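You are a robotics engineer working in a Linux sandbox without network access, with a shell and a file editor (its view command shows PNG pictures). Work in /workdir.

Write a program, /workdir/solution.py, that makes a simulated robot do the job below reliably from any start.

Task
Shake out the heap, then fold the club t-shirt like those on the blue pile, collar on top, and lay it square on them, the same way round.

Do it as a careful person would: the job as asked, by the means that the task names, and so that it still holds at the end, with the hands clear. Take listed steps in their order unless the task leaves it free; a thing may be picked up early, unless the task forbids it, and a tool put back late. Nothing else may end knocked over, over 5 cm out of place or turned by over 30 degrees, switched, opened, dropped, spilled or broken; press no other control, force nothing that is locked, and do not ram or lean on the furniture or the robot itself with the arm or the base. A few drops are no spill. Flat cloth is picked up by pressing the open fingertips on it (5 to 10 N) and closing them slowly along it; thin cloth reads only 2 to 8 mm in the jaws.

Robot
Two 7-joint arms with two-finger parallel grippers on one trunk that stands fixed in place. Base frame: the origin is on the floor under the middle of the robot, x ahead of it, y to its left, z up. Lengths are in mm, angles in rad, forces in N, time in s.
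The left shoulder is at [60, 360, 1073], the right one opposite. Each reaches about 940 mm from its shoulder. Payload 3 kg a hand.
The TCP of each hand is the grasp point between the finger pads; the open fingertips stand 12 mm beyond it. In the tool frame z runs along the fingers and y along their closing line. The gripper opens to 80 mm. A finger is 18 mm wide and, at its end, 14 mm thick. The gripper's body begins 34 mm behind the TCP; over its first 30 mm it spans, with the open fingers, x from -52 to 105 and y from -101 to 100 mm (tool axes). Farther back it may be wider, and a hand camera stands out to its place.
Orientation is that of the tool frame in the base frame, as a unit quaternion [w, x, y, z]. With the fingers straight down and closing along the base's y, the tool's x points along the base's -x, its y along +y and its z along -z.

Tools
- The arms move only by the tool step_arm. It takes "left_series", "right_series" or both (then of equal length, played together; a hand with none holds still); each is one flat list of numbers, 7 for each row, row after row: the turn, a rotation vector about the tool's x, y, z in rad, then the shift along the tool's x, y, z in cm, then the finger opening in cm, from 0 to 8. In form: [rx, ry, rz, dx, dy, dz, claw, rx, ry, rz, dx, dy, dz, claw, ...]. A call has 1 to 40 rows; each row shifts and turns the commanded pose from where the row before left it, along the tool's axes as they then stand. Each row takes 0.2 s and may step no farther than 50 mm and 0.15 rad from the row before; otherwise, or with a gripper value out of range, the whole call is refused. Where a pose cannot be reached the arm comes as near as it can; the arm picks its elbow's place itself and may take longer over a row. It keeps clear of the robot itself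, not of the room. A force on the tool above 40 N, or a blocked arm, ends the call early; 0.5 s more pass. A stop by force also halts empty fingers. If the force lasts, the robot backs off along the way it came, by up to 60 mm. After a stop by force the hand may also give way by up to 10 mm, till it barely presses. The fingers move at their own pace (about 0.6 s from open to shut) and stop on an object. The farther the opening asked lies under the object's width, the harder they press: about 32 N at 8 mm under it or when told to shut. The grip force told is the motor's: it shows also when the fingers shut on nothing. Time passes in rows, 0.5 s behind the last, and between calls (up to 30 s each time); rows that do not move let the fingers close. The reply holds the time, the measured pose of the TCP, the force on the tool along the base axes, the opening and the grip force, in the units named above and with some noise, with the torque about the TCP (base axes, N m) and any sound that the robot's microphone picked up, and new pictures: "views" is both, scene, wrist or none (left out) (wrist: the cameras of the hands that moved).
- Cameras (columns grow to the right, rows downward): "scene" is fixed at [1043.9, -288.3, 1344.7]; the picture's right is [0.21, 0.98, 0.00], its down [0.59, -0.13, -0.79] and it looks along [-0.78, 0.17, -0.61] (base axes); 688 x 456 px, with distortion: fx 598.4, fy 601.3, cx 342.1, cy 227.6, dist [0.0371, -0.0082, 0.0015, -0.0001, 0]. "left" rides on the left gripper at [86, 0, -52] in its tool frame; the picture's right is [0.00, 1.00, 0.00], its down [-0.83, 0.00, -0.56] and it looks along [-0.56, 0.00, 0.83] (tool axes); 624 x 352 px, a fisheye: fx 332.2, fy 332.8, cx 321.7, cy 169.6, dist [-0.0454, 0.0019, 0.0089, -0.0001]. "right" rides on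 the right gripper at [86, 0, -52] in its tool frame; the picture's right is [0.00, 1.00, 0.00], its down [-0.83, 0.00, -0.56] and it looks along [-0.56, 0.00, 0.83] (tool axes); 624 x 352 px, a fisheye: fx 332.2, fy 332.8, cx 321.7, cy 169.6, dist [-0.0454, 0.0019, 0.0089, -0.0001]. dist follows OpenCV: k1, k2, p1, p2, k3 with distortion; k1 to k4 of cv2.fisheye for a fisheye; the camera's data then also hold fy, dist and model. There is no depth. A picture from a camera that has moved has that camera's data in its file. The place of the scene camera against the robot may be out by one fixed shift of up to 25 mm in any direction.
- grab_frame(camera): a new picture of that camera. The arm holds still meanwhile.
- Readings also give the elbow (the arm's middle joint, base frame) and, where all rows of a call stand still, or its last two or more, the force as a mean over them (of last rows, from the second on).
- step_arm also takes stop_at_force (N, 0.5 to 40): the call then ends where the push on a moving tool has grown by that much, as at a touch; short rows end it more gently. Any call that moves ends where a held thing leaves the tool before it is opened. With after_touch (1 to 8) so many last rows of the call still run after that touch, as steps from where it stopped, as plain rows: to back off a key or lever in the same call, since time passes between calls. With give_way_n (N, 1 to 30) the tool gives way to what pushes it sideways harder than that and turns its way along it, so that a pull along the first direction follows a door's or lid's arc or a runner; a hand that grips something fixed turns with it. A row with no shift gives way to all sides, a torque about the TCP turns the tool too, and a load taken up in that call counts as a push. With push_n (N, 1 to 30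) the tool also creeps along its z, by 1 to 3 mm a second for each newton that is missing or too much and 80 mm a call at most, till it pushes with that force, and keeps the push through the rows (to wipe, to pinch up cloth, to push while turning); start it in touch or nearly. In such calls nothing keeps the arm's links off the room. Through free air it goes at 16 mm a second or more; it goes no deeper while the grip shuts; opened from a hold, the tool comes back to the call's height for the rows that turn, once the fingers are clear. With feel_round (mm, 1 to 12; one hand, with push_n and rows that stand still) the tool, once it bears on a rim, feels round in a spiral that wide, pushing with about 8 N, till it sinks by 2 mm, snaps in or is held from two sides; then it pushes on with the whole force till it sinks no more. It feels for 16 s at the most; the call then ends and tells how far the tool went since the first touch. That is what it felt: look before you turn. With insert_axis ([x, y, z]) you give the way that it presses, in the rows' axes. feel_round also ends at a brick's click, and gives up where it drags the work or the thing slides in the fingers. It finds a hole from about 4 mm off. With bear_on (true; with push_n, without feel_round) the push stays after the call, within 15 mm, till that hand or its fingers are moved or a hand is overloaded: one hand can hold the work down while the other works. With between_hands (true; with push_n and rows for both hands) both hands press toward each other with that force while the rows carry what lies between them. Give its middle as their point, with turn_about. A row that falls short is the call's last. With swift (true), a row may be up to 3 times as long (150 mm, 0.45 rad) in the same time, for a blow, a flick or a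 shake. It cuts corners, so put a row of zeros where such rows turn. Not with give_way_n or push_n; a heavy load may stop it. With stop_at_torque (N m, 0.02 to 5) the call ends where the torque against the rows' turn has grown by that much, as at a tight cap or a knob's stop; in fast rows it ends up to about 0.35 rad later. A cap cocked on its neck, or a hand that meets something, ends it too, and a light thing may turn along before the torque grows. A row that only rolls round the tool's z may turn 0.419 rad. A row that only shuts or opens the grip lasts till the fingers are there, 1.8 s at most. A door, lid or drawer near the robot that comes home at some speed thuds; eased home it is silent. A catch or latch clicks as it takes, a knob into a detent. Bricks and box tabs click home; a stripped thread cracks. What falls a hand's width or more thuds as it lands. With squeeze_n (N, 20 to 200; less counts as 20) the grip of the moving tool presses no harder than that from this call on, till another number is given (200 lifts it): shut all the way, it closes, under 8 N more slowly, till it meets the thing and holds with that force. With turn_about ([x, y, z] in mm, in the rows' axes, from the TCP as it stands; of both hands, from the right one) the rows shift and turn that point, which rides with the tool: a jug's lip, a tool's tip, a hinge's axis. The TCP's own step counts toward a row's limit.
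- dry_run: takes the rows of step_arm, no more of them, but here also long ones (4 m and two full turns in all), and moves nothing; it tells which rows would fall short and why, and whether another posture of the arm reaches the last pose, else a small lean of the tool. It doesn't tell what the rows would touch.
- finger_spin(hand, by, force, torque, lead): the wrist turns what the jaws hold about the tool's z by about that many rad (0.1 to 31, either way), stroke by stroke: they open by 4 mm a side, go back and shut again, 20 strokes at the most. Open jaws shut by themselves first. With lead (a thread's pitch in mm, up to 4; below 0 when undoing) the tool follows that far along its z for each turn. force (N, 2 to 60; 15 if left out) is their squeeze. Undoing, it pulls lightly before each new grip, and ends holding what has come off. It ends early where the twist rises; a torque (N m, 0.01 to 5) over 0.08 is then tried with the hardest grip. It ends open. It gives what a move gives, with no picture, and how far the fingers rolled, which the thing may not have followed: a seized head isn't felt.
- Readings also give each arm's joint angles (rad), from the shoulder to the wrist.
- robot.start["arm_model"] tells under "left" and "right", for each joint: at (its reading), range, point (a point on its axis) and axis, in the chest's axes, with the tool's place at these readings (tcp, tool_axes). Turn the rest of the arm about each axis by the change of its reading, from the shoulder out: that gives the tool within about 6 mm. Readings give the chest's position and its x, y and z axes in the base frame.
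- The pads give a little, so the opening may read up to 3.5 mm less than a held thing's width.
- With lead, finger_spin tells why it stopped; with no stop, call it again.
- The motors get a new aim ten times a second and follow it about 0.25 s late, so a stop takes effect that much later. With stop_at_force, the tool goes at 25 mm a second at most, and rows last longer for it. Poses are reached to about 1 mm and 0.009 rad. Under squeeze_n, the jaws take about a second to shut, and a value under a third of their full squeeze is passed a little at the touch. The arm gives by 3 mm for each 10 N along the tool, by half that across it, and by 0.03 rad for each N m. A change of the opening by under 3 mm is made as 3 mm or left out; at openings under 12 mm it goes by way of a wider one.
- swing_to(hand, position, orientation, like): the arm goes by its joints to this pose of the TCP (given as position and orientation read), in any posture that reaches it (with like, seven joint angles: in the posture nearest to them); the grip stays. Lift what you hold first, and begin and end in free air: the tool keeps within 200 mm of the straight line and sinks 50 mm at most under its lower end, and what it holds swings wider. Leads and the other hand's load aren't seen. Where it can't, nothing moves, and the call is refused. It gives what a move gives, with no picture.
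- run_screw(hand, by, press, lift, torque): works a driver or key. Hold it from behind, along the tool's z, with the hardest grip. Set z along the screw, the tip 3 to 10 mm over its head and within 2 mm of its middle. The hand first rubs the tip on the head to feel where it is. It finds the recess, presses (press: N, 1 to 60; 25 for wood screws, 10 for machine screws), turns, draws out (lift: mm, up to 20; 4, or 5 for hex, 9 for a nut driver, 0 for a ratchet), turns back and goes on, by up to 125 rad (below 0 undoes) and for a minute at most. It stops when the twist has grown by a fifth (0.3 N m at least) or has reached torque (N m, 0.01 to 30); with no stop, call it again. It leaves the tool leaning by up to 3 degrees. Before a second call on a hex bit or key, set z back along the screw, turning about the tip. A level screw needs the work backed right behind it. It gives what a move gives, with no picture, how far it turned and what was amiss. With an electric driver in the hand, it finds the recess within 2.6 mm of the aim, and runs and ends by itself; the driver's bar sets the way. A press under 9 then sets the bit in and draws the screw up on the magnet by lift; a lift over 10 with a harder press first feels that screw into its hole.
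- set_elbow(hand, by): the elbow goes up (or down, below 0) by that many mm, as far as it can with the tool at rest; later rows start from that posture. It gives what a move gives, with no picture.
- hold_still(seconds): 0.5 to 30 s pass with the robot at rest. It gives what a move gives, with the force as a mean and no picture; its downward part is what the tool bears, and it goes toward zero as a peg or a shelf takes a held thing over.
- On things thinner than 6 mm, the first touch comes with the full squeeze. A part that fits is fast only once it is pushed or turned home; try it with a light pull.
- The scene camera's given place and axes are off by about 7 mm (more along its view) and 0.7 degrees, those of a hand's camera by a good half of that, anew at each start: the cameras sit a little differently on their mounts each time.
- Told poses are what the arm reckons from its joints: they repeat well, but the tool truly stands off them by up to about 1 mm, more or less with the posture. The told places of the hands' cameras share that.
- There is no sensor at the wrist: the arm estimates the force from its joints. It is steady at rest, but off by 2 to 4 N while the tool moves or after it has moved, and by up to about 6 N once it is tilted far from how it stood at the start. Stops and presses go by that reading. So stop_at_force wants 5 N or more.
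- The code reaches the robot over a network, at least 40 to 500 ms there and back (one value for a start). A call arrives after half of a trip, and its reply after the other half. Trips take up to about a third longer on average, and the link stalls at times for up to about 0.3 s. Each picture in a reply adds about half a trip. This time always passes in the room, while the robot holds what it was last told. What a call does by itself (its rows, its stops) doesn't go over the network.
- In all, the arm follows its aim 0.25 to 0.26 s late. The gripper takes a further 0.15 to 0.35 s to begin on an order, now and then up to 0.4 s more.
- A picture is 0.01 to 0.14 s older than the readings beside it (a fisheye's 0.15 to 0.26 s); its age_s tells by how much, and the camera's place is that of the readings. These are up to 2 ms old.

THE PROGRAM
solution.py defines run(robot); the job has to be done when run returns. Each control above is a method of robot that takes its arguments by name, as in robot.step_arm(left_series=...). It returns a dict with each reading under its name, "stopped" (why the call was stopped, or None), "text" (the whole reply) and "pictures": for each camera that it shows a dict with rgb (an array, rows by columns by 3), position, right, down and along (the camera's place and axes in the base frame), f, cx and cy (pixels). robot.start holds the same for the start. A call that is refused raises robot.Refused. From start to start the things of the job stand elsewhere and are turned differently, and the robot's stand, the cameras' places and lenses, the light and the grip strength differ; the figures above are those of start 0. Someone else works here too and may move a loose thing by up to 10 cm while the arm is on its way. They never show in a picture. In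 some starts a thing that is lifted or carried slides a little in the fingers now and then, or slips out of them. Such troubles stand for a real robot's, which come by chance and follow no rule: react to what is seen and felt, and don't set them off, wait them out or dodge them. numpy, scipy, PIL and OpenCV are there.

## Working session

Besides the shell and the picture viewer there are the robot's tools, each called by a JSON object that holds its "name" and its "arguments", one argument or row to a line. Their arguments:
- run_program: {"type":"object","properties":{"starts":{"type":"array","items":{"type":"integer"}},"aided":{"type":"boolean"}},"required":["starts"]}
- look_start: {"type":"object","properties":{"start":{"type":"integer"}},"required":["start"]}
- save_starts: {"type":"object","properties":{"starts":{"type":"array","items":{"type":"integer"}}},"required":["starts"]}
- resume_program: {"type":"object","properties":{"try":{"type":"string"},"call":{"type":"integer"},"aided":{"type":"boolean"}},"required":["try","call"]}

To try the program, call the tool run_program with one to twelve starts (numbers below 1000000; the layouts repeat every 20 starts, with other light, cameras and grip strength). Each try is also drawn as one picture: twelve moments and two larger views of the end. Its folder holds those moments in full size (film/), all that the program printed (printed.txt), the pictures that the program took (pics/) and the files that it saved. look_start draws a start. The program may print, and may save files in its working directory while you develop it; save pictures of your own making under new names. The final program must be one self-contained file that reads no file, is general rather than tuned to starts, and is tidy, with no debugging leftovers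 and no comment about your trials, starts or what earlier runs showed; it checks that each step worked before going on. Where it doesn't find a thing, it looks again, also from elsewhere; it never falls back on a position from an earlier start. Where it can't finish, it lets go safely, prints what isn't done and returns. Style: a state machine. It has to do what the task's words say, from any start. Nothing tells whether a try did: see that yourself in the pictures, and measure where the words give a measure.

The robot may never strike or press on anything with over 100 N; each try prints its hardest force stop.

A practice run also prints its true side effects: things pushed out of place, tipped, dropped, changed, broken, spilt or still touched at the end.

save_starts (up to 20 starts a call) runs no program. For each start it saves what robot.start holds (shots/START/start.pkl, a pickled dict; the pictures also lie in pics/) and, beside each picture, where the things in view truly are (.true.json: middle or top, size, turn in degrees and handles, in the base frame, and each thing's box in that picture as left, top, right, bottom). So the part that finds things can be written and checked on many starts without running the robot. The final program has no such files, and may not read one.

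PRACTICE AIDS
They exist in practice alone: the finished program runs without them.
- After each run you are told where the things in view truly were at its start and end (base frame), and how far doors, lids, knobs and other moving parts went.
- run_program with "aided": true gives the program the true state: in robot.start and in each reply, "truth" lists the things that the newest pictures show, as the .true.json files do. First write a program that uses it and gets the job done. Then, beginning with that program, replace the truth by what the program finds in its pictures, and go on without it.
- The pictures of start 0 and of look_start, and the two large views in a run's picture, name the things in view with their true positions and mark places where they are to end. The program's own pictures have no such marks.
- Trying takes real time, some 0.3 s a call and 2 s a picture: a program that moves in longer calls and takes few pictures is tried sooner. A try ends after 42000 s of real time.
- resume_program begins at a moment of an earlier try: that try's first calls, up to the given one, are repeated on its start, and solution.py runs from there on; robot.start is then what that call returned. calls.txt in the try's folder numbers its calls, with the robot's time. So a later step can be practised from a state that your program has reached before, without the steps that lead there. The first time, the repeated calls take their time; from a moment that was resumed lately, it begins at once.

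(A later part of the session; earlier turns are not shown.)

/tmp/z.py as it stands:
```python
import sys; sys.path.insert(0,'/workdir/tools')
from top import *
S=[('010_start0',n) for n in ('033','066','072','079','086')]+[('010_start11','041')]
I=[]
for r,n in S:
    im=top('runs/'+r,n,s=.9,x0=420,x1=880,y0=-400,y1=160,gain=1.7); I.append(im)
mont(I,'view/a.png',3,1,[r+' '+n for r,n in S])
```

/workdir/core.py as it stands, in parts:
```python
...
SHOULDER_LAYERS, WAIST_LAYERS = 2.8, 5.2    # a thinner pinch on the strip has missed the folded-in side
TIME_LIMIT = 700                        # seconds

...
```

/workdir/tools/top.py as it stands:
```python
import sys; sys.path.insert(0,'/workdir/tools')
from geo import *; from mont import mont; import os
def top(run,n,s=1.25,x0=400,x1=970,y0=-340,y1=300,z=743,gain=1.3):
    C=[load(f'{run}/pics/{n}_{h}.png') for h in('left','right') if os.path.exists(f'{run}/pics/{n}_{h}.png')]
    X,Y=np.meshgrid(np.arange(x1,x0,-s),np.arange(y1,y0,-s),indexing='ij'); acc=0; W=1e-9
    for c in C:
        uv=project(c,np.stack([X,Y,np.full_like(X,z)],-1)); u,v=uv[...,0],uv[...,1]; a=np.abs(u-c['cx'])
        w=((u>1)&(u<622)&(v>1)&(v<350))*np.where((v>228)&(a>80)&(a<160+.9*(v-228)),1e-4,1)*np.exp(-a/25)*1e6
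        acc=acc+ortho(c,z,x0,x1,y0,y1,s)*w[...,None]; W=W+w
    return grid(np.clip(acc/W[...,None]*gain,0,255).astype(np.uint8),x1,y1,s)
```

```bash
cd /workdir && cat lab/z.py; cat tools/variant_a.py; cat tools/tail.py; cat lab/vk2.py; cat lab/dummy.py; cat tools/tops.py; ls runs/028_start129 runs/028_start129/pics | head -120
```

```text
import sys; sys.path[:0]=['/workdir/tools','/workdir']
import geo, tops as T_, numpy as np; from mont import mont
E={'129':{'left':(-3,-1),'right':(0,-1)},'138':{'left':(1,-6),'right':(1,0)},'121':{'left':(-.6,-1.2),'right':(-.6,6.9)}}
def load(f):
    c=geo.load(f); k=f.split('/pics')[0][-3:]
    if k in E: c['position']=np.array(c['position'])-np.r_[E[k]['left' if 'left' in f else 'right'],0]
    return c
T_.load=load
T=[]
for r,ns in (('028_start129',('093','102','147','156')),('028_start138',('087','098','117','126','170','178')),('026_start121',('178','187'))):
    A=T_.tops('runs/'+r,1.0,420,880,-280,140)
    T+=[(r[-3:]+' '+n,np.uint8(255*(im/255)**.65)) for n,im in A if n in ns]
mont([t[1] for t in T],'view/b.png',4,1.15,[t[0] for t in T])
class _A:
    def fold_hem(self):
        """Checks the strip, then folds its hem over onto the shoulders."""
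        if not within(self.see_folded(FOLDED_HALF, TABLE + 7), (18, 26)):
            return self.spread
        pose = self.shirt_pose
        across = {h: -SIDE[h] * SIDE[hem_hand(pose)] * (HEM_FOLD - 16) for h in HANDS}
        self.pinch_across({h: (self.shirt.end(pose, -1, v) + 12, v) for h, v in across.items()}, TABLE + 2)
        self.fold_over({h: to_table(pose, (HEM_PLACE - 28, v)) for h, v in across.items()}, 40)
        return self.bring_pile_a

    def bring_pile_a(self):
        """Checks the folded shirt, then slides the board to where both hands reach over the pile."""
        if not within(self.see_folded(PACKET_HALF, TABLE + 12), (18, 26)):
            return self.spread
        self.see_pile()
        goal = placing_pose(self.board[0], self.home, self.shirt.points[:, 1].max() + 18)
        self.slide_pile(goal, (40, 20, 12), goal[1] - 12)
        return self.lay_on_pile_a

    def lay_on_pile_a(self):
        """Lifts the folded shirt by its shoulders, through all layers, and trails it onto the pile
        from the near edge to the far one, which turns it collar up."""
        a, pose, pile, half = self.arms, self.shirt_pose, self.board, FOLD - 22
        held = np.mean([self.shirt.end(pose, 1, side * half) for side in (1, -1)]) - 18
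        self.pinch_across({h: (held, -SIDE[h] * half) for h in HANDS}, TABLE + 4)
        length, edge = held - self.shirt.end(pose, -1, 0), FOLDED_SIZE[0] / 2
        end = (length - (NECK[0] - held)) / 2 - 18

        def over(u, height):
            return {h: at(to_table(pile, (u, SIDE[h] * half)), PILE_TOP + height) for h in HANDS}

        a.shift(HANDS, at(-110 * towards(pose[2]), 150), step=32)
        a.shift(HANDS, (0, 0, length - 95), step=35)
        self.swing_pair(at(to_table(pile, (-edge + 20, 0)), PILE_TOP + length + 35), pile[2] + 90, 2 * half, step=35)
        self.carry(HANDS)
        a.move(over(-edge - 10, length), step=18)
        a.move(over(end - 55, 85), step=25)
        self.put_down(over(end, 34), towards(pile[2]))
        self.placed = True
        return self.check_result


for _n in ('fold_hem','bring_pile_a','lay_on_pile_a'): setattr(Job,_n,getattr(_A,_n)); _trace(Job,_n)
_bring = Job.bring_pile
def bring_pile(self): return self.fold_hem() if self.home[2] > 20 else _bring(self)
Job.bring_pile = bring_pile
_first = Job.fold_first_side
def fold_first_side(self):
    if self.home[2] > 20: STRIP_Y['right'] = -127.
    return _first(self)
Job.fold_first_side = fold_first_side


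# ================================================================ practice only
import sys as _sys, time as _time
_T0 = _time.time(); _LIMIT = int(__import__('os').environ.get('LIM', 300))
_play = Arms.play
def _noisy_play(self, views=None, **options):
    want = {h: self.pose[h][0] for h in HANDS if self.rows[h]}; n = max(map(len, self.rows.values())); t = self.reply['t']
    real = type(self.robot).__name__ == 'Robot'
    f = _sys._getframe(1); f = f if f.f_code.co_name != 'carry' else f.f_back; name = f.f_code.co_name
    ok = _play(self, views, **options); L = self.reply
    _noisy_play.calls += (n + 39) // 40
    if n: print(f" #{_noisy_play.calls} {name[:9]} n{n} {L['t']:.0f}+{L['t'] - t - n * .2:.1f}", *[f"{h[0]}{np.round(L[h + '_position']).astype(int).tolist()}e{norm(V(*L[h + '_position']) - want[h]):.0f} g{L[h + '_finger_gap']:.1f} q{L[h + '_joint angles'][2]:.1f},{L[h + '_joint angles'][4]:.1f},{L[h + '_joint angles'][5]:.1f}".replace(', ', ',') for h in want], (L['stopped'] or '')[8:70],
                *[l[:170] for l in L['text'].split('\n') if 'out of reach' in l or 'meet' in l])
    return ok
_noisy_play.calls = 0; _noisy_play.t0 = 0
Arms.play = _noisy_play
def _r(e): return str([np.round(x).astype(int).tolist() if isinstance(x, (float, np.floating, np.ndarray)) else {k[0]: np.round(v).astype(int).tolist() for k, v in x.items()} if isinstance(x, dict) else x for x in e]).replace(' ', '').replace("'", '')
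def _trace(cls, name):
    f = getattr(cls, name)
    def g(self, *a, **k):
        if cls is Job: _noisy_play.job = self
        if name in ('fold_first_side',): _noisy_play.t0 = int(__import__('os').environ.get('LIM', 150))
        r = f(self, *a, **k); L = self.arms.reply if cls is Job else None
        if name == 'locate': print('  fit', np.round(r), 'up' if self.face_up else 'down', 'share', round(self.share, 2))
        elif name == 'holds': r = sorted(r, key=lambda h: h.cost); print('  holds', *[_r(h[:4]) for h in r[:4]], r and _r([r[0].places]))
        elif name == 'see_pile': print('  board', np.round(self.board), [(t['centre'][:2], round(t['yaw'] + 90)) for t in L.get('truth') or [] if t['name'] == 'shirt board'])
        elif name == 'see_shirt':
            for t in L.get('truth') or []:
                if t['name'] == 'club t-shirt' and 'own_corners' in t: print('  own', str(np.array(t['own_corners'] + [t['neck']], int).tolist()).replace(' ', ''), t.get('lies_open'))
        else: print('==', name, *([_r([self.camera_error])] if name == 'calibrate' else []), '->', r and r.__name__, f"t{L['t']:.0f} r{_time.time() - _T0:.0f}")
        return r
    g.__name__ = name; setattr(cls, name, g)
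_trace(Shirt, 'locate'); _trace(Shirt, 'holds')
_within = within
def within(errors, limits):
    r = _within(errors, limits); name = _sys._getframe(1).f_code.co_name; print('  check', name, r, np.round(errors).astype(int).tolist(), limits)
    return r
_swing = Arms.swing
def _noisy_swing(self, hand, p, R, joints):
    _swing(self, hand, p, R, joints); _noisy_play.calls += 1; print('  swing', hand, np.round(self.reply[hand + '_joint angles'], 2))
Arms.swing = _noisy_swing
for _n in 'calibrate see_pile see_shirt clear_table shake_out begin_again take_tip trail_out recover stretch_ends spread fold_first_side fold_other_side turn_over bring_pile take_strip lay_on_pile check_result take_back return_pile'.split(): _trace(Job, _n)
import sys,types; sys.path[:0]=['/workdir','/workdir/lab']
import core as m, numpy as np
from dummy import Dummy
V=m.V
def fake(pose,poly,up,way=-1):
    mask=m.paint(m.to_table(pose,poly))&m.ON_TABLE; y=m.paint(m.to_table(pose,m.rectangle((30,100))+m.EMBLEM))&up
    return m.Shirt(mask,types.SimpleNamespace(yellow=y),way)
narrow=m.STRIP.polygon*(1,.93)
for SY in (-160.,m.STRIP_Y):
  m.STRIP_Y=SY
  for x,ang in ((547,89),(535,87)):
    r=Dummy(); j=m.Job(r); a=j.arms; j.board=V(600,290,0); y=SY-232
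    S=[fake(V(590,-322,90),m.OPEN.polygon,True),fake(V(x,y,ang),m.outline(m.FOLDED_HALF,m.OPEN_HALF),False),fake(V(x+8,y,90),m.STRIP.polygon,False),fake(V(350,-100,1),narrow,True,1)]
    def see(**k): j.look({'left':(630,30),'right':(630,-230)}); j.shirt=S.pop(0); return j.shirt
    j.see_shirt=see; j.see_pile=lambda: j.look({'left':j.board[:2],'right':(600,-190)}); j.slide_pile=lambda *a: None
    pin=j.pinch
    def pinch(places,*k,**kw): print('   pinch',{h:p.round() for h,p in places.items()}); pin(places,*k,**kw)
    j.pinch=pinch
    s=j.spread
    while s.__name__!='check_result':
        r.log.clear(); n=s.__name__; s=s(); print(SY,n,'->',s.__name__,*r.log)
"""kinematics only robot: every shut hand holds"""
import sys,pickle; sys.path[:0]=['/workdir/sim','/workdir']
from kin import *; import numpy as np
from scipy.spatial.transform import Rotation as Rot
import fake
class Dummy:
    Refused=fake.Refused
    def __init__(s):
        d=pickle.load(open('/workdir/shots/0/start.pkl','rb')); s.H={}; s.t=0; s.log=[]
        for h in ARMS:
            a=s.H[h]=fake.Hand(); a.q=np.array(d[h+'_joint angles']); a.cmd=(np.array(d[h+'_position']),np.diag([-1.,1,-1])); a.got=a.cmd; a.g=80
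        s.start=s.reply()
    plan=fake.Fake.plan
    def reply(s):
        r={'stopped':None,'text':'','t':s.t,'pictures':{'left':{'position':[0,0,0]},'right':{'position':[0,0,0]}}}
        for h,a in s.H.items(): q=Rot.from_matrix(a.got[1]).as_quat(); r.update({h+'_position':a.got[0].tolist(),h+'_orientation':q[[3,0,1,2]].tolist(),h+'_finger_gap':max(a.g,6),h+'_joint angles':a.q.tolist()})
        return r
    def step_arm(s,**kw):
        P=s.plan(kw); n=len(next(iter(P.values()))); cl=[]; ep=0; ymin=0; low=1e9
        for k in range(n):
            for h in P:
                a=s.H[h]; a.got,a.g,a.q,_,e,er=P[h][k][:6]; a.cmd=a.got; ep=max(ep,e+100*er); b=ARMS[h].balls(a.q); ymin=min(ymin,(b[:,1]-b[:,3]).min())
                p,R=a.got; low=min(low,*((p+R@c)[2] for c in([0,100,-34],[0,-100,-34],[105,0,-34],[-52,0,-34])))
            cl.append(clearance(s.H['left'].q,s.H['right'].q))
        s.t+=n*.2+.6; s.log.append(f'[n{n} cl{min(cl):.0f}@{np.argmin(cl)}'+(f' SHORT{ep:.0f}' if ep>4 else '')+(f' Y{ymin:.0f}' if ymin<-530 else '')+(f' LOW{low:.0f}' if low<765 else '')+']'); return s.reply()
    def swing_to(s,hand,position,orientation,like):
        a=s.H[hand]; w,x,y,z=orientation; R=Rot.from_quat([x,y,z,w]).as_matrix(); p=np.array(position); a.q,e,_=ARMS[hand].ik(np.array(like),p,R,80); a.cmd=a.got=(p,R); return s.reply()
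import sys,glob,os; sys.path.insert(0,'/workdir/tools')
from geo import *; from mont import mont
def tops(run,s=2.0,x0=370,x1=1000,y0=-420,y1=340,z=743):
    out=[]; d=run+'/pics' if os.path.isdir(run+'/pics') else run
    for n in sorted({os.path.basename(f)[:3] for f in glob.glob(d+'/???_*.png')}):
        C=[load(f) for f in (f'{d}/{n}_left.png',f'{d}/{n}_right.png') if os.path.exists(f)]
        C=[c for c in C if abs(c['position'][2]-1280)<12 and abs(c['along'][2]+.92)<.02 and c['position'][1]<100]
        if not C: continue
        X,Y=np.meshgrid(np.arange(x1,x0,-s),np.arange(y1,y0,-s),indexing='ij'); acc=0; W=1e-9
        for c in C:
            uv=project(c,np.stack([X,Y,np.full_like(X,z)],-1)); u,v=uv[...,0],uv[...,1]; a=np.abs(u-c['cx'])
            w=((u>1)&(u<622)&(v>1)&(v<350))*np.where((v>228)&(a>80)&(a<160+.9*(v-228)),1e-4,1)*np.exp(-a/25)*1e6
            acc=acc+ortho(c,z,x0,x1,y0,y1,s)*w[...,None]; W=W+w
        out.append((n,grid((acc/W[...,None]).astype(np.uint8),x1,y1,s)))
    return out
if __name__=='__main__':
    A=[a for a in sys.argv[1:] if '=' not in a]; K=dict(a.split('=') for a in sys.argv[1:] if '=' in a)
    T=[(r[-7:]+' '+t[0],t[1]) for r in A for t in tops(r,float(K.get('s',2.5))) if int(K.get('a',0))<=int(t[0])<=int(K.get('b',999))]
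    mont([t[1] for t in T],'/workdir/view/a.png',int(K.get('c',5)),1,[t[0] for t in T])
runs/028_start129:
calls.txt
film
film.png
pics
printed.txt
solution.py

runs/028_start129/pics:
000_left.json
000_left.png
000_right.json
000_right.png
000_scene.json
000_scene.png
001_left.json
001_left.png
001_right.json
001_right.png
003_left.json
003_left.png
003_right.json
003_right.png
005_left.json
005_left.png
005_right.json
005_right.png
006_left.json
006_left.png
006_right.json
006_right.png
010_left.json
010_left.png
010_right.json
010_right.png
013_left.json
013_left.png
013_right.json
013_right.png
014_left.json
014_left.png
014_right.json
014_right.png
021_left.json
021_left.png
021_right.json
021_right.png
031_right.json
031_right.png
040_left.json
040_left.png
049_left.json
049_left.png
049_right.json
049_right.png
058_left.json
058_left.png
058_right.json
058_right.png
066_left.json
066_left.png
066_right.json
066_right.png
075_left.json
075_left.png
075_right.json
075_right.png
082_left.json
082_left.png
082_right.json
082_right.png
088_left.json
088_left.png
088_right.json
088_right.png
093_left.json
093_left.png
093_right.json
093_right.png
102_left.json
102_left.png
102_right.json
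102_right.png
104_left.json
104_left.png
104_right.json
104_right.png
113_left.json
113_left.png
113_right.json
113_right.png
121_left.json
121_left.png
121_right.json
121_right.png
130_left.json
130_left.png
130_right.json
130_right.png
138_left.json
138_left.png
138_right.json
138_right.png
142_left.json
142_left.png
142_right.json
142_right.png
147_left.json
147_left.png
147_right.json
147_right.png
156_left.json
156_left.png
156_right.json
156_right.png
159_left.json
159_left.png
159_right.json
159_right.png
165_left.json
```

```bash
cd /workdir && cut -c1-170 runs/028_start129/printed.txt | head -150; echo; cut -c1-110 runs/028_start129/calls.txt | sed -n 40,90p
```

```text
 #1 look n9 3+0.8 l[512,215,1213]e1 g79.9 q-0.1,0.2,1.5 r[502,-145,1212]e1 g79.9 q0.3,-0.1,1.6 
  swing left [-0.05 -0.25  0.25  1.97  0.24  1.48  1.21]
 #3 look n16 9+0.9 l[513,86,1213]e1 g79.9 q0.4,-0.1,1.7 r[502,-275,1212]e0 g79.9 q0.2,0.2,1.5 
 #4 look n16 13+1.1 l[512,214,1212]e0 g79.9 q0.2,0.2,1.5 r[502,-145,1213]e1 g79.9 q0.3,-0.1,1.6 
== calibrate [{l:[-3,-1,0],r:[0,-1,0]}] -> find_pile t13 r50
 #5 look n9 16+1.2 l[550,150,1213]e1 g79.9 q0.3,0.1,1.7 r[510,-190,1213]e1 g79.9 q0.2,0.1,1.6 
  board [644. 135. -25.] []
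 #6 push n34 24+1.4 l[769,237,829]e2 g79.9 q0.2,-0.5,1.4 r[400,-370,1120]e1 g79.9 q-0.0,-0.0,1.3 
 #7 look n13 28+1.1 l[544,344,1213]e1 g79.9 q0.2,0.0,1.6 r[510,-190,1213]e0 g79.9 q0.2,0.1,1.6 
  board [657. 362.  24.] []
 #8 push n24 34+1.3 l[605,245,830]e1 g79.9 q0.3,-0.6,0.9 r[400,-370,1120]e1 g79.9 q-0.0,-0.0,1.3 
 #9 look n14 38+0.8 l[550,414,1213]e1 g79.9 q0.2,-0.0,1.6 r[509,-189,1213]e1 g79.9 q0.2,0.1,1.6 
  board [638. 411.  13.] []
== clear_table -> shake_out t38 r129
 #10 look n9 41+1.5 l[540,30,1212]e1 g79.9 q0.5,0.0,1.7 r[540,-230,1213]e0 g79.9 q0.2,0.1,1.6 
 #11 shake_out n13 50+6.5 l[400,370,1120]e1 g79.9 q0.1,0.1,1.3 r[636,-200,872]e0 g3.8 q0.1,-0.1,0.7 
 #12 shake_out n11 54+1.5 r[631,60,1240]e1 g3.8 q0.3,-0.1,1.5 
 #13 shake n9 57+1.3 r[629,59,1242]e2 g3.8 q0.3,-0.1,1.5 
 #14 look n33 65+1.9 l[540,31,1212]e1 g79.9 q0.6,0.0,1.7 r[540,-229,1213]e1 g79.7 q0.3,0.1,1.6 
  swing left [0.3  0.2  0.31 1.43 0.05 1.68 0.61]
== shake_out -> take_tip t67 r485
 #16 pinch n27 75+2.5 l[696,-86,776]e2 g4.9 q0.4,-0.5,0.9 r[400,-370,1120]e1 g79.7 q0.1,0.1,1.3 
== take_tip -> trail_out t75 r564
 #17 trail_out n14 79+1.5 l[628,-110,1371]e2 g4.1 q0.4,-0.2,1.1 
 #18 shake n9 82+1.2 l[629,-111,1370]e1 g4.1 q0.4,-0.2,1.1 
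 #19 trail_out n25 88+0.8 l[801,198,831]e3 g4.0 q0.3,-0.3,1.0 
== trail_out -> stretch_ends t88 r996
 #20 look n7 90+0.9 r[540,-179,1213]e1 g79.7 q0.4,0.1,1.6 
== stretch_ends -> take_tip t90 r1056
 #21 pinch n36 101+3.3 l[401,450,1118]e3 g40.0 q0.1,0.1,1.2 r[642,-172,774]e1 g3.4 q-0.4,0.5,0.6 
== take_tip -> trail_out t101 r1193
 #22 trail_out n19 106+0.9 r[630,-109,1370]e1 g3.4 q-0.3,0.1,1.7 
  swing right [ 0.21  0.22  0.26  1.06 -0.07  1.65  0.27]
 #24 shake n9 112+2.0 r[630,-111,1370]e1 g3.4 q0.3,-0.1,1.7 
 #25 trail_out n25 117+0.8 r[798,-420,831]e2 g3.4 q0.0,-0.0,0.9 
== trail_out -> stretch_ends t117 r1526
 #26 look n12 121+0.9 l[538,-40,1212]e1 g79.9 q0.8,-0.1,1.7 
  swing left [0.43 0.36 0.3  1.21 0.02 1.73 0.72]
 #28 pinch n14 132+6.8 l[502,-16,773]e1 g4.1 q0.3,-0.4,0.5 r[798,-419,830]e2 g3.4 q0.0,-0.0,0.9 
 #29 hang n11 136+1.6 l[481,138,1128]e2 g4.1 q0.4,0.1,1.2 r[479,-357,1131]e1 g3.4 q0.0,0.0,1.2 
 #30 hang n8 139+0.9 l[481,164,1128]e2 g4.1 q0.4,0.1,1.2 r[480,-384,1130]e1 g3.4 q-0.0,-0.0,1.2 
 #31 shake n9 141+0.8 l[480,165,1128]e2 g4.1 q0.4,0.1,1.2 r[478,-384,1130]e2 g3.4 q-0.0,-0.0,1.2 
 #32 put_down n19 146+0.9 l[776,163,764]e2 g4.1 q0.1,-0.5,0.3 r[772,-384,764]e3 g3.4 q0.0,0.0,0.2 
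== stretch_ends -> spread t146 r2466
 #33 look n20 151+1.2 l[539,31,1211]e1 g79.9 q0.2,0.1,1.7 r[539,-230,1214]e2 g79.6 q0.2,0.1,1.6 
  fit [ 940. -250.  137.] down share 0.54
  holds [56,sleeve,True,right] [97,shoulder,False,right] [107,shoulder,True,right] [126,sleeve,False,right] [{r:[791,-345],l:[512,-181]}]
 #34 pinch n15 158+3.6 l[512,-182,774]e1 g3.4 q0.2,-0.3,0.7 r[789,-344,775]e2 g3.1 q0.0,-0.0,0.8 
 #35 hang n14 162+1.0 l[480,102,1274]e1 g3.4 q0.3,0.1,1.6 r[478,-211,1277]e3 g3.1 q0.1,0.0,1.6 
 #36 hang n10 164+0.8 l[480,134,1274]e1 g3.4 q0.3,0.1,1.6 r[478,-243,1276]e2 g3.1 q0.0,0.0,1.6 
 #37 shake n9 167+1.0 l[480,134,1274]e1 g3.4 q0.3,0.1,1.6 r[479,-243,1276]e2 g3.1 q0.0,0.0,1.6 
 #38 put_down n23 172+0.8 l[832,132,764]e2 g3.4 q0.1,-0.4,0.5 r[786,-242,766]e3 g3.1 q-0.1,0.0,0.2 
== spread -> spread t172 r3301
 #39 look n19 178+1.4 l[539,30,1211]e1 g79.9 q0.1,0.1,1.7 r[538,-230,1213]e1 g79.7 q0.1,0.1,1.6 
  fit [ 686. -300.  101.] down share 0.81
  holds [52,shoulder,False,right] [114,shoulder,False,right] [124,shoulder,True,right] [132,shoulder,True,right] [{r:[814,-248],l:[747,137]}]
 #40 pinch n15 184+3.3 l[746,135,773]e2 g3.2 q0.2,-0.2,0.8 r[812,-247,775]e3 g3.6 q-0.1,0.1,0.9 
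 #41 hang n10 187+1.0 l[679,80,1194]e2 g3.2 q0.3,-0.1,1.6 r[678,-300,1196]e2 g3.6 q-0.2,0.0,1.5 
 #42 hang n3 188+0.9 l[680,90,1194]e1 g3.2 q0.3,-0.1,1.5 r[679,-310,1196]e2 g3.6 q-0.2,0.0,1.5 
 #43 shake n9 192+1.9 l[680,90,1194]e1 g3.2 q0.3,-0.1,1.5 r[678,-310,1197]e3 g3.6 q-0.2,0.0,1.5 
 #44 put_down n24 199+1.6 l[470,89,763]e2 g3.2 q0.4,-0.1,0.7 r[468,-309,765]e2 g3.4 q-0.1,0.1,0.7 
== spread -> spread t199 r3800
 #45 look n17 203+1.2 l[539,30,1211]e2 g79.9 q0.4,0.0,1.7 r[538,-229,1214]e2 g79.9 q-0.1,0.0,1.6 
  swing right [ 0.04 -0.08  0.19  1.77  0.06  1.64  0.23]
  fit [ 578. -308.   90.] up share 0.78
  check lies_open False [3, 7, 23, 9, -15, 0, 0] (22, 28, 20, 22, 35, 45, 40)
  holds [13,sleeve,True,right] [58,shoulder,False,right] [68,shoulder,True,right] [83,sleeve,False,right] [{r:[727,-286],l:[814,56]}]
 #47 pinch n19 215+6.4 l[813,54,774]e3 g3.4 q0.2,-0.3,0.6 r[728,-288,775]e2 g4.5 q-0.1,0.1,0.7 
 #48 hang n13 219+0.8 l[479,117,1272]e3 g3.4 q0.3,0.1,1.6 r[480,-227,1275]e0 g4.5 q0.0,-0.0,1.6 
 #49 hang n6 221+1.0 l[479,134,1273]e2 g3.6 q0.3,0.1,1.6 r[480,-243,1274]e1 g4.5 q-0.0,-0.0,1.6 
 #50 shake n9 224+0.8 l[478,134,1273]e3 g3.6 q0.3,0.1,1.6 r[479,-243,1275]e2 g4.3 q0.0,-0.0,1.6 
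 #51 put_down n23 229+0.8 l[832,131,763]e3 g3.6 q0.1,-0.4,0.5 r[789,-245,765]e2 g4.5 q-0.1,-0.0,0.3 
== spread -> spread t229 r4391
 #52 look n18 234+1.4 l[538,30,1210]e3 g79.9 q0.4,0.0,1.7 r[540,-230,1212]e1 g79.9 q0.1,0.1,1.6 
  fit [ 688. -284.  101.] up share 0.85
  check lies_open False [8, 37, 5, 9, 4, 15, 11] (22, 28, 20, 22, 35, 45, 40)
  holds [28,shoulder,False,right] [71,sleeve,True,right] [99,shoulder,False,right] [108,shoulder,True,right] [{r:[537,-286],l:[466,98]}]
 #53 pinch n15 240+3.5 l[467,96,773]e2 g3.2 q0.3,-0.4,0.3 r[538,-288,773]e3 g3.4 q0.0,-0.1,0.3 
 #54 hang n10 244+1.1 l[680,80,1195]e0 g3.2 q0.5,-0.2,1.6 r[681,-300,1195]e1 g3.4 q0.0,-0.0,1.4 
 #55 hang n3 245+0.8 l[680,90,1194]e1 g3.2 q0.5,-0.2,1.6 r[681,-310,1195]e1 g3.4 q0.0,-0.0,1.4 
 #56 shake n9 248+1.2 l[680,90,1195]e0 g3.2 q0.5,-0.2,1.6 r[680,-310,1195]e1 g3.4 q0.0,-0.0,1.4 
 #57 put_down n24 254+1.0 l[470,88,764]e2 g3.2 q0.5,-0.2,0.7 r[471,-312,764]e3 g3.4 q0.1,0.0,0.7 
== spread -> spread t254 r4753
 #58 look n17 258+1.2 l[539,31,1212]e1 g79.7 q0.6,-0.0,1.7 r[540,-230,1212]e1 g79.9 q0.1,0.1,1.6 
  swing left [0.31 0.2  0.3  1.44 0.05 1.68 0.6 ]
  fit [ 592. -320.   91.] up share 0.82
  check lies_open True [3, 17, 9, 10, -3, 10, 1] (22, 28, 20, 22, 35, 45, 40)
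== spread -> fold_first_side t260 r4826
 #60 pinch n17 266+2.7 l[702,114,774]e1 g3.1 q0.3,-0.3,0.7 r[690,-292,773]e3 g3.2 q-0.1,0.1,0.6 
 #61 put_down n30 273+1.1 l[470,70,764]e1 g2.9 q0.5,-0.1,0.8 r[472,-341,764]e3 g3.2 q-0.1,0.1,0.7 
== fold_first_side -> fold_other_side t273 r5083
 #62 look n17 278+1.5 l[540,30,1213]e0 g79.6 q0.5,0.0,1.7 r[541,-230,1212]e1 g79.9 q-0.0,0.0,1.6 
  swing right [-0.02 -0.08  0.25  1.77  0.06  1.64  0.23]
  fit [ 531. -374.   87.] down share 0.7
  check fold_other_side True [3, -13, -2] (14, 45, 45)
  check fold_other_side True [3, -13, -2, 3, 11, 4, 3] (14, 22, 25, 20, 28, 22, 26)
 #64 pinch n18 290+6.6 l[777,-23,776]e1 g3.4 q0.3,-0.4,0.6 r[681,-360,774]e2 g3.1 q0.0,-0.0,0.6 
 #65 put_down n8 293+0.8 l[614,-12,772]e2 g3.4 q0.4,-0.4,0.7 r[636,-358,772]e2 g3.1 q0.0,-0.0,0.5 
== fold_other_side -> turn_over t293 r5283
 #66 look n18 298+1.2 l[539,30,1212]e0 g79.9 q0.5,0.0,1.7 r[539,-230,1213]e1 g79.9 q0.2,0.1,1.6 
  check turn_over True [1, 15] (24, 34)
 #67 pinch n32 310+6.6 l[641,70,774]e1 g3.8 q0.5,-0.6,0.7 r[478,69,776]e1 g4.0 q-0.4,-0.9,0.2 
 #68 turn_over n14 314+1.0 l[642,-57,1240]e1 g3.8 q0.7,-0.4,1.5 r[478,-56,1240]e1 g4.0 q-0.2,-0.6,0.9 
  swing right [ 0.58 -0.41  0.12  2.23 -0.45  0.87  0.92]
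 #70 turn_over n12 319+0.8 l[520,-2,1239]e1 g3.4 q0.6,0.2,1.3 r[520,-167,1240]e1 g3.6 q-0.6,-0.0,1.4 
  swing right [ 0.22 -0.23  0.11  1.91  0.17  1.42 -1.26]
 #72 put_down n22 327+0.9 l[780,-3,766]e2 g3.4 q0.2,-0.3,0.3 r[778,-168,766]e2 g3.6 q0.1,0.1,0.2 
== turn_over -> bring_pile t327 r6040
 #73 look n21 333+1.4 l[540,30,1212]e1 g79.9 q0.2,0.1,1.7 r[540,-230,1213]e1 g79.9 q-0.1,0.0,1.6 
  swing right [ 0.09 -0.08  0.14  1.76  0.05  1.64  0.24]
  check bring_pile False [18, 2, -7, 2, -11, -31] (14, 14, 30, 24, 22, 17)
== bring_pile -> spread t335 r6152
 #75 look n2 336+1.0 l[539,30,1212]e0 g79.9 q0.2,0.1,1.7 r[540,-230,1212]e1 g79.9 q0.1,0.1,1.6 
  fit [800. -14. 181.] up share 0.41
  check lies_open False [148, 106, 73, 164, -205, 94, 91] (22, 28, 20, 22, 35, 45, 40)
  holds [93,shoulder,False,right] [145,sleeve,True,right] [145,sleeve,False,right] [173,shoulder,True,right] [{r:[796,-171],l:[442,-170]}]
 #76 pinch n20 346+6.4 l[442,-168,773]e2 g6.5 q0.2,-0.2,0.6 r[400,-370,1119]e1 g79.9 q-0.0,-0.0,1.3 
 #77 pinch n20 352+1.5 l[481,-76,820]e1 g6.5 q0.2,-0.2,0.6 r[793,-170,772]e4 g5.4 q0.1,-0.1,0.9 
 #78 hang n12 355+1.0 l[680,50,1196]e1 g6.3 q0.4,-0.2,1.6 r[679,-271,1193]e2 g5.0 q-0.1,0.0,1.5 
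 #79 hang n12 358+0.3 l[680,74,1195]e16 g6.5 q0.4,-0.2,1.6 r[680,-294,1193]e16 g5.0 q-0.2,0.0,1.5 in row 9 (right hand): the force on the tool changed by as muc
 #80 shake n10 362+1.6 l[680,68,1195]e1 g6.5 q0.3,-0.2,1.6 r[680,-288,1193]e1 g5.0 q-0.1,0.0,1.5 
 #81 put_down n24 367+1.0 l[470,70,765]e2 g5.9 q0.4,-0.1,0.7 r[469,-287,766]e2 g4.9 q-0.1,0.1,0.7 
== spread -> spread t367 r6934
 #82 look n15 372+1.3 l[539,32,1213]e2 g79.9 q0.4,0.0,1.7 r[539,-230,1213]e1 g79.9 q-0.1,0.0,1.6 
  swing right [ 0.09 -0.08  0.15  1.76  0.06  1.64  0.23]
  fit [528. 138. 269.] up share 0.65
  check lies_open False [87, 50, 41, 0, -6, 17, 179] (22, 28, 20, 22, 35, 45, 40)
  holds [104,sleeve,True,left] [122,shoulder,False,left] [139,sleeve,False,left] [148,hem,True,right] [{l:[680,121],r:[749,-228]}]
 #84 pinch n15 380+3.7 l[680,123,774]e2 g3.2 q0.3,-0.4,0.7 r[750,-230,774]e2 g3.1 q-0.0,0.0,0.7 
 #85 hang n12 384+1.5 l[481,120,1276]e2 g3.2 q0.5,0.1,1.6 r[479,-228,1275]e1 g3.1 q0.0,-0.0,1.6 
 #86 hang n5 387+1.7 l[480,136,1276]e2 g3.2 q0.5,0.1,1.6 r[480,-244,1275]e1 g3.1 q-0.0,-0.0,1.6 
 #87 shake n9 390+1.0 l[480,136,1276]e2 g3.2 q0.5,0.1,1.6 r[479,-244,1275]e1 g3.1 q0.0,0.0,1.6 
 #88 put_down n23 396+1.6 l[813,136,765]e2 g3.1 q0.2,-0.6,0.5 r[858,-246,765]e3 g3.1 q-0.1,-0.0,0.5 
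== spread -> spread t396 r7435
 #89 look n19 401+1.3 l[539,32,1213]e2 g79.7 q0.4,0.0,1.7 r[539,-230,1213]e0 g79.7 q0.2,0.1,1.6 
  fit [697. 155. 260.] up share 0.89
  check lies_open False [6, 16, 22, 5, -12, 23, 170] (22, 28, 20, 22, 35, 45, 40)
  holds [102,hem,True,left] [102,hem,True,right] [119,sleeve,True,left] [127,shoulder,False,left] [{l:[831,118],r:[538,146]}]
 #90 pinch n27 413+6.9 l[401,452,1121]e3 g79.7 q-0.1,-0.1,1.2 r[541,144,772]e4 g3.2 q0.3,-0.3,0.8 
 #91 pinch n21 424+6.0 l[831,118,774]e1 g6.1 q0.1,-0.1,0.7 r[578,19,819]e3 g3.2 q0.3,-0.3,0.6 
 #92 hang n14 428+1.5 l[480,77,1254]e2 g5.9 q0.1,0.0,1.5 r[480,-188,1255]e1 g3.2 q0.3,0.1,1.5 
 #93 hang n7 430+0.8 l[480,101,1255]e2 g6.1 q0.1,0.0,1.5 r[479,-213,1255]e1 g3.2 q0.3,0.1,1.5 
 #94 shake n9 433+0.9 l[478,100,1255]e3 g6.1 q0.1,0.0,1.5 r[478,-212,1256]e2 g3.2 q0.3,0.1,1.5 
 #95 put_down n22 438+0.9 l[823,100,766]e3 g5.8 q-0.1,-0.1,0.5 r[823,-214,767]e4 g3.2 q0.1,-0.4,0.4 
== spread -> spread t438 r8225
 #96 look n17 444+2.0 l[538,29,1211]e2 g79.9 q0.2,0.1,1.7 r[539,-231,1212]e1 g79.9 q0.2,0.1,1.6 
  fit [875. -68. 176.] down share 0.84
  holds [81,sleeve,True,right] [90,shoulder,False,right] [100,shoulder,True,right] [120,hem,True,right] [{r:[833,-214],l:[484,-250]}]
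 #97 pinch n21 454+6.5 l[482,-249,772]e3 g6.5 q0.2,-0.2,0.9 r[399,-370,1119]e1 g79.9 q0.1,0.0,1.3 
 #98 pinch n22 466+6.9 l[527,-98,819]e2 g6.5 q0.2,-0.2,0.7 r[833,-218,774]e4 g4.0 q0.1,-0.2,0.8 

40 184.0 s step_arm
41 187.0 s step_arm
42 188.5 s step_arm
43 192.2 s step_arm
44 198.6 s step_arm
45 203.2 s step_arm
46 205.1 s swing_to
47 215.3 s step_arm
48 218.7 s step_arm
49 220.9 s step_arm
50 223.5 s step_arm
51 228.9 s step_arm
52 233.9 s step_arm
53 240.4 s step_arm
54 243.5 s step_arm
55 244.9 s step_arm
56 247.9 s step_arm
57 253.7 s step_arm
58 258.3 s step_arm
59 260.2 s swing_to
60 266.3 s step_arm
61 273.4 s step_arm
62 278.3 s step_arm
63 280.1 s swing_to
64 290.3 s step_arm
65 292.7 s step_arm
66 297.5 s step_arm
67 310.5 s step_arm
68 314.3 s step_arm
69 316.1 s swing_to
70 319.3 s step_arm
71 321.7 s swing_to
72 327.0 s step_arm
73 332.6 s step_arm
74 334.6 s swing_to
75 336.0 s step_arm
76 346.4 s step_arm
77 351.9 s step_arm
78 355.3 s step_arm
79 358.0 s step_arm
80 361.6 s step_arm
81 367.4 s step_arm
82 371.7 s step_arm
83 373.7 s swing_to
84 380.4 s step_arm
85 384.3 s step_arm
86 387.0 s step_arm
87 389.8 s step_arm
88 396.0 s step_arm
89 401.1 s step_arm
90 413.4 s step_arm
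```

```bash
cd /workdir && sed -i 's/^TIME_LIMIT = 700 /TIME_LIMIT = 1700/' core.py && grep -n "^TIME_LIMIT" core.py && cp core.py solution.py && python3 lab/z.py
```

```text
31:TIME_LIMIT = 1700                       # seconds
```

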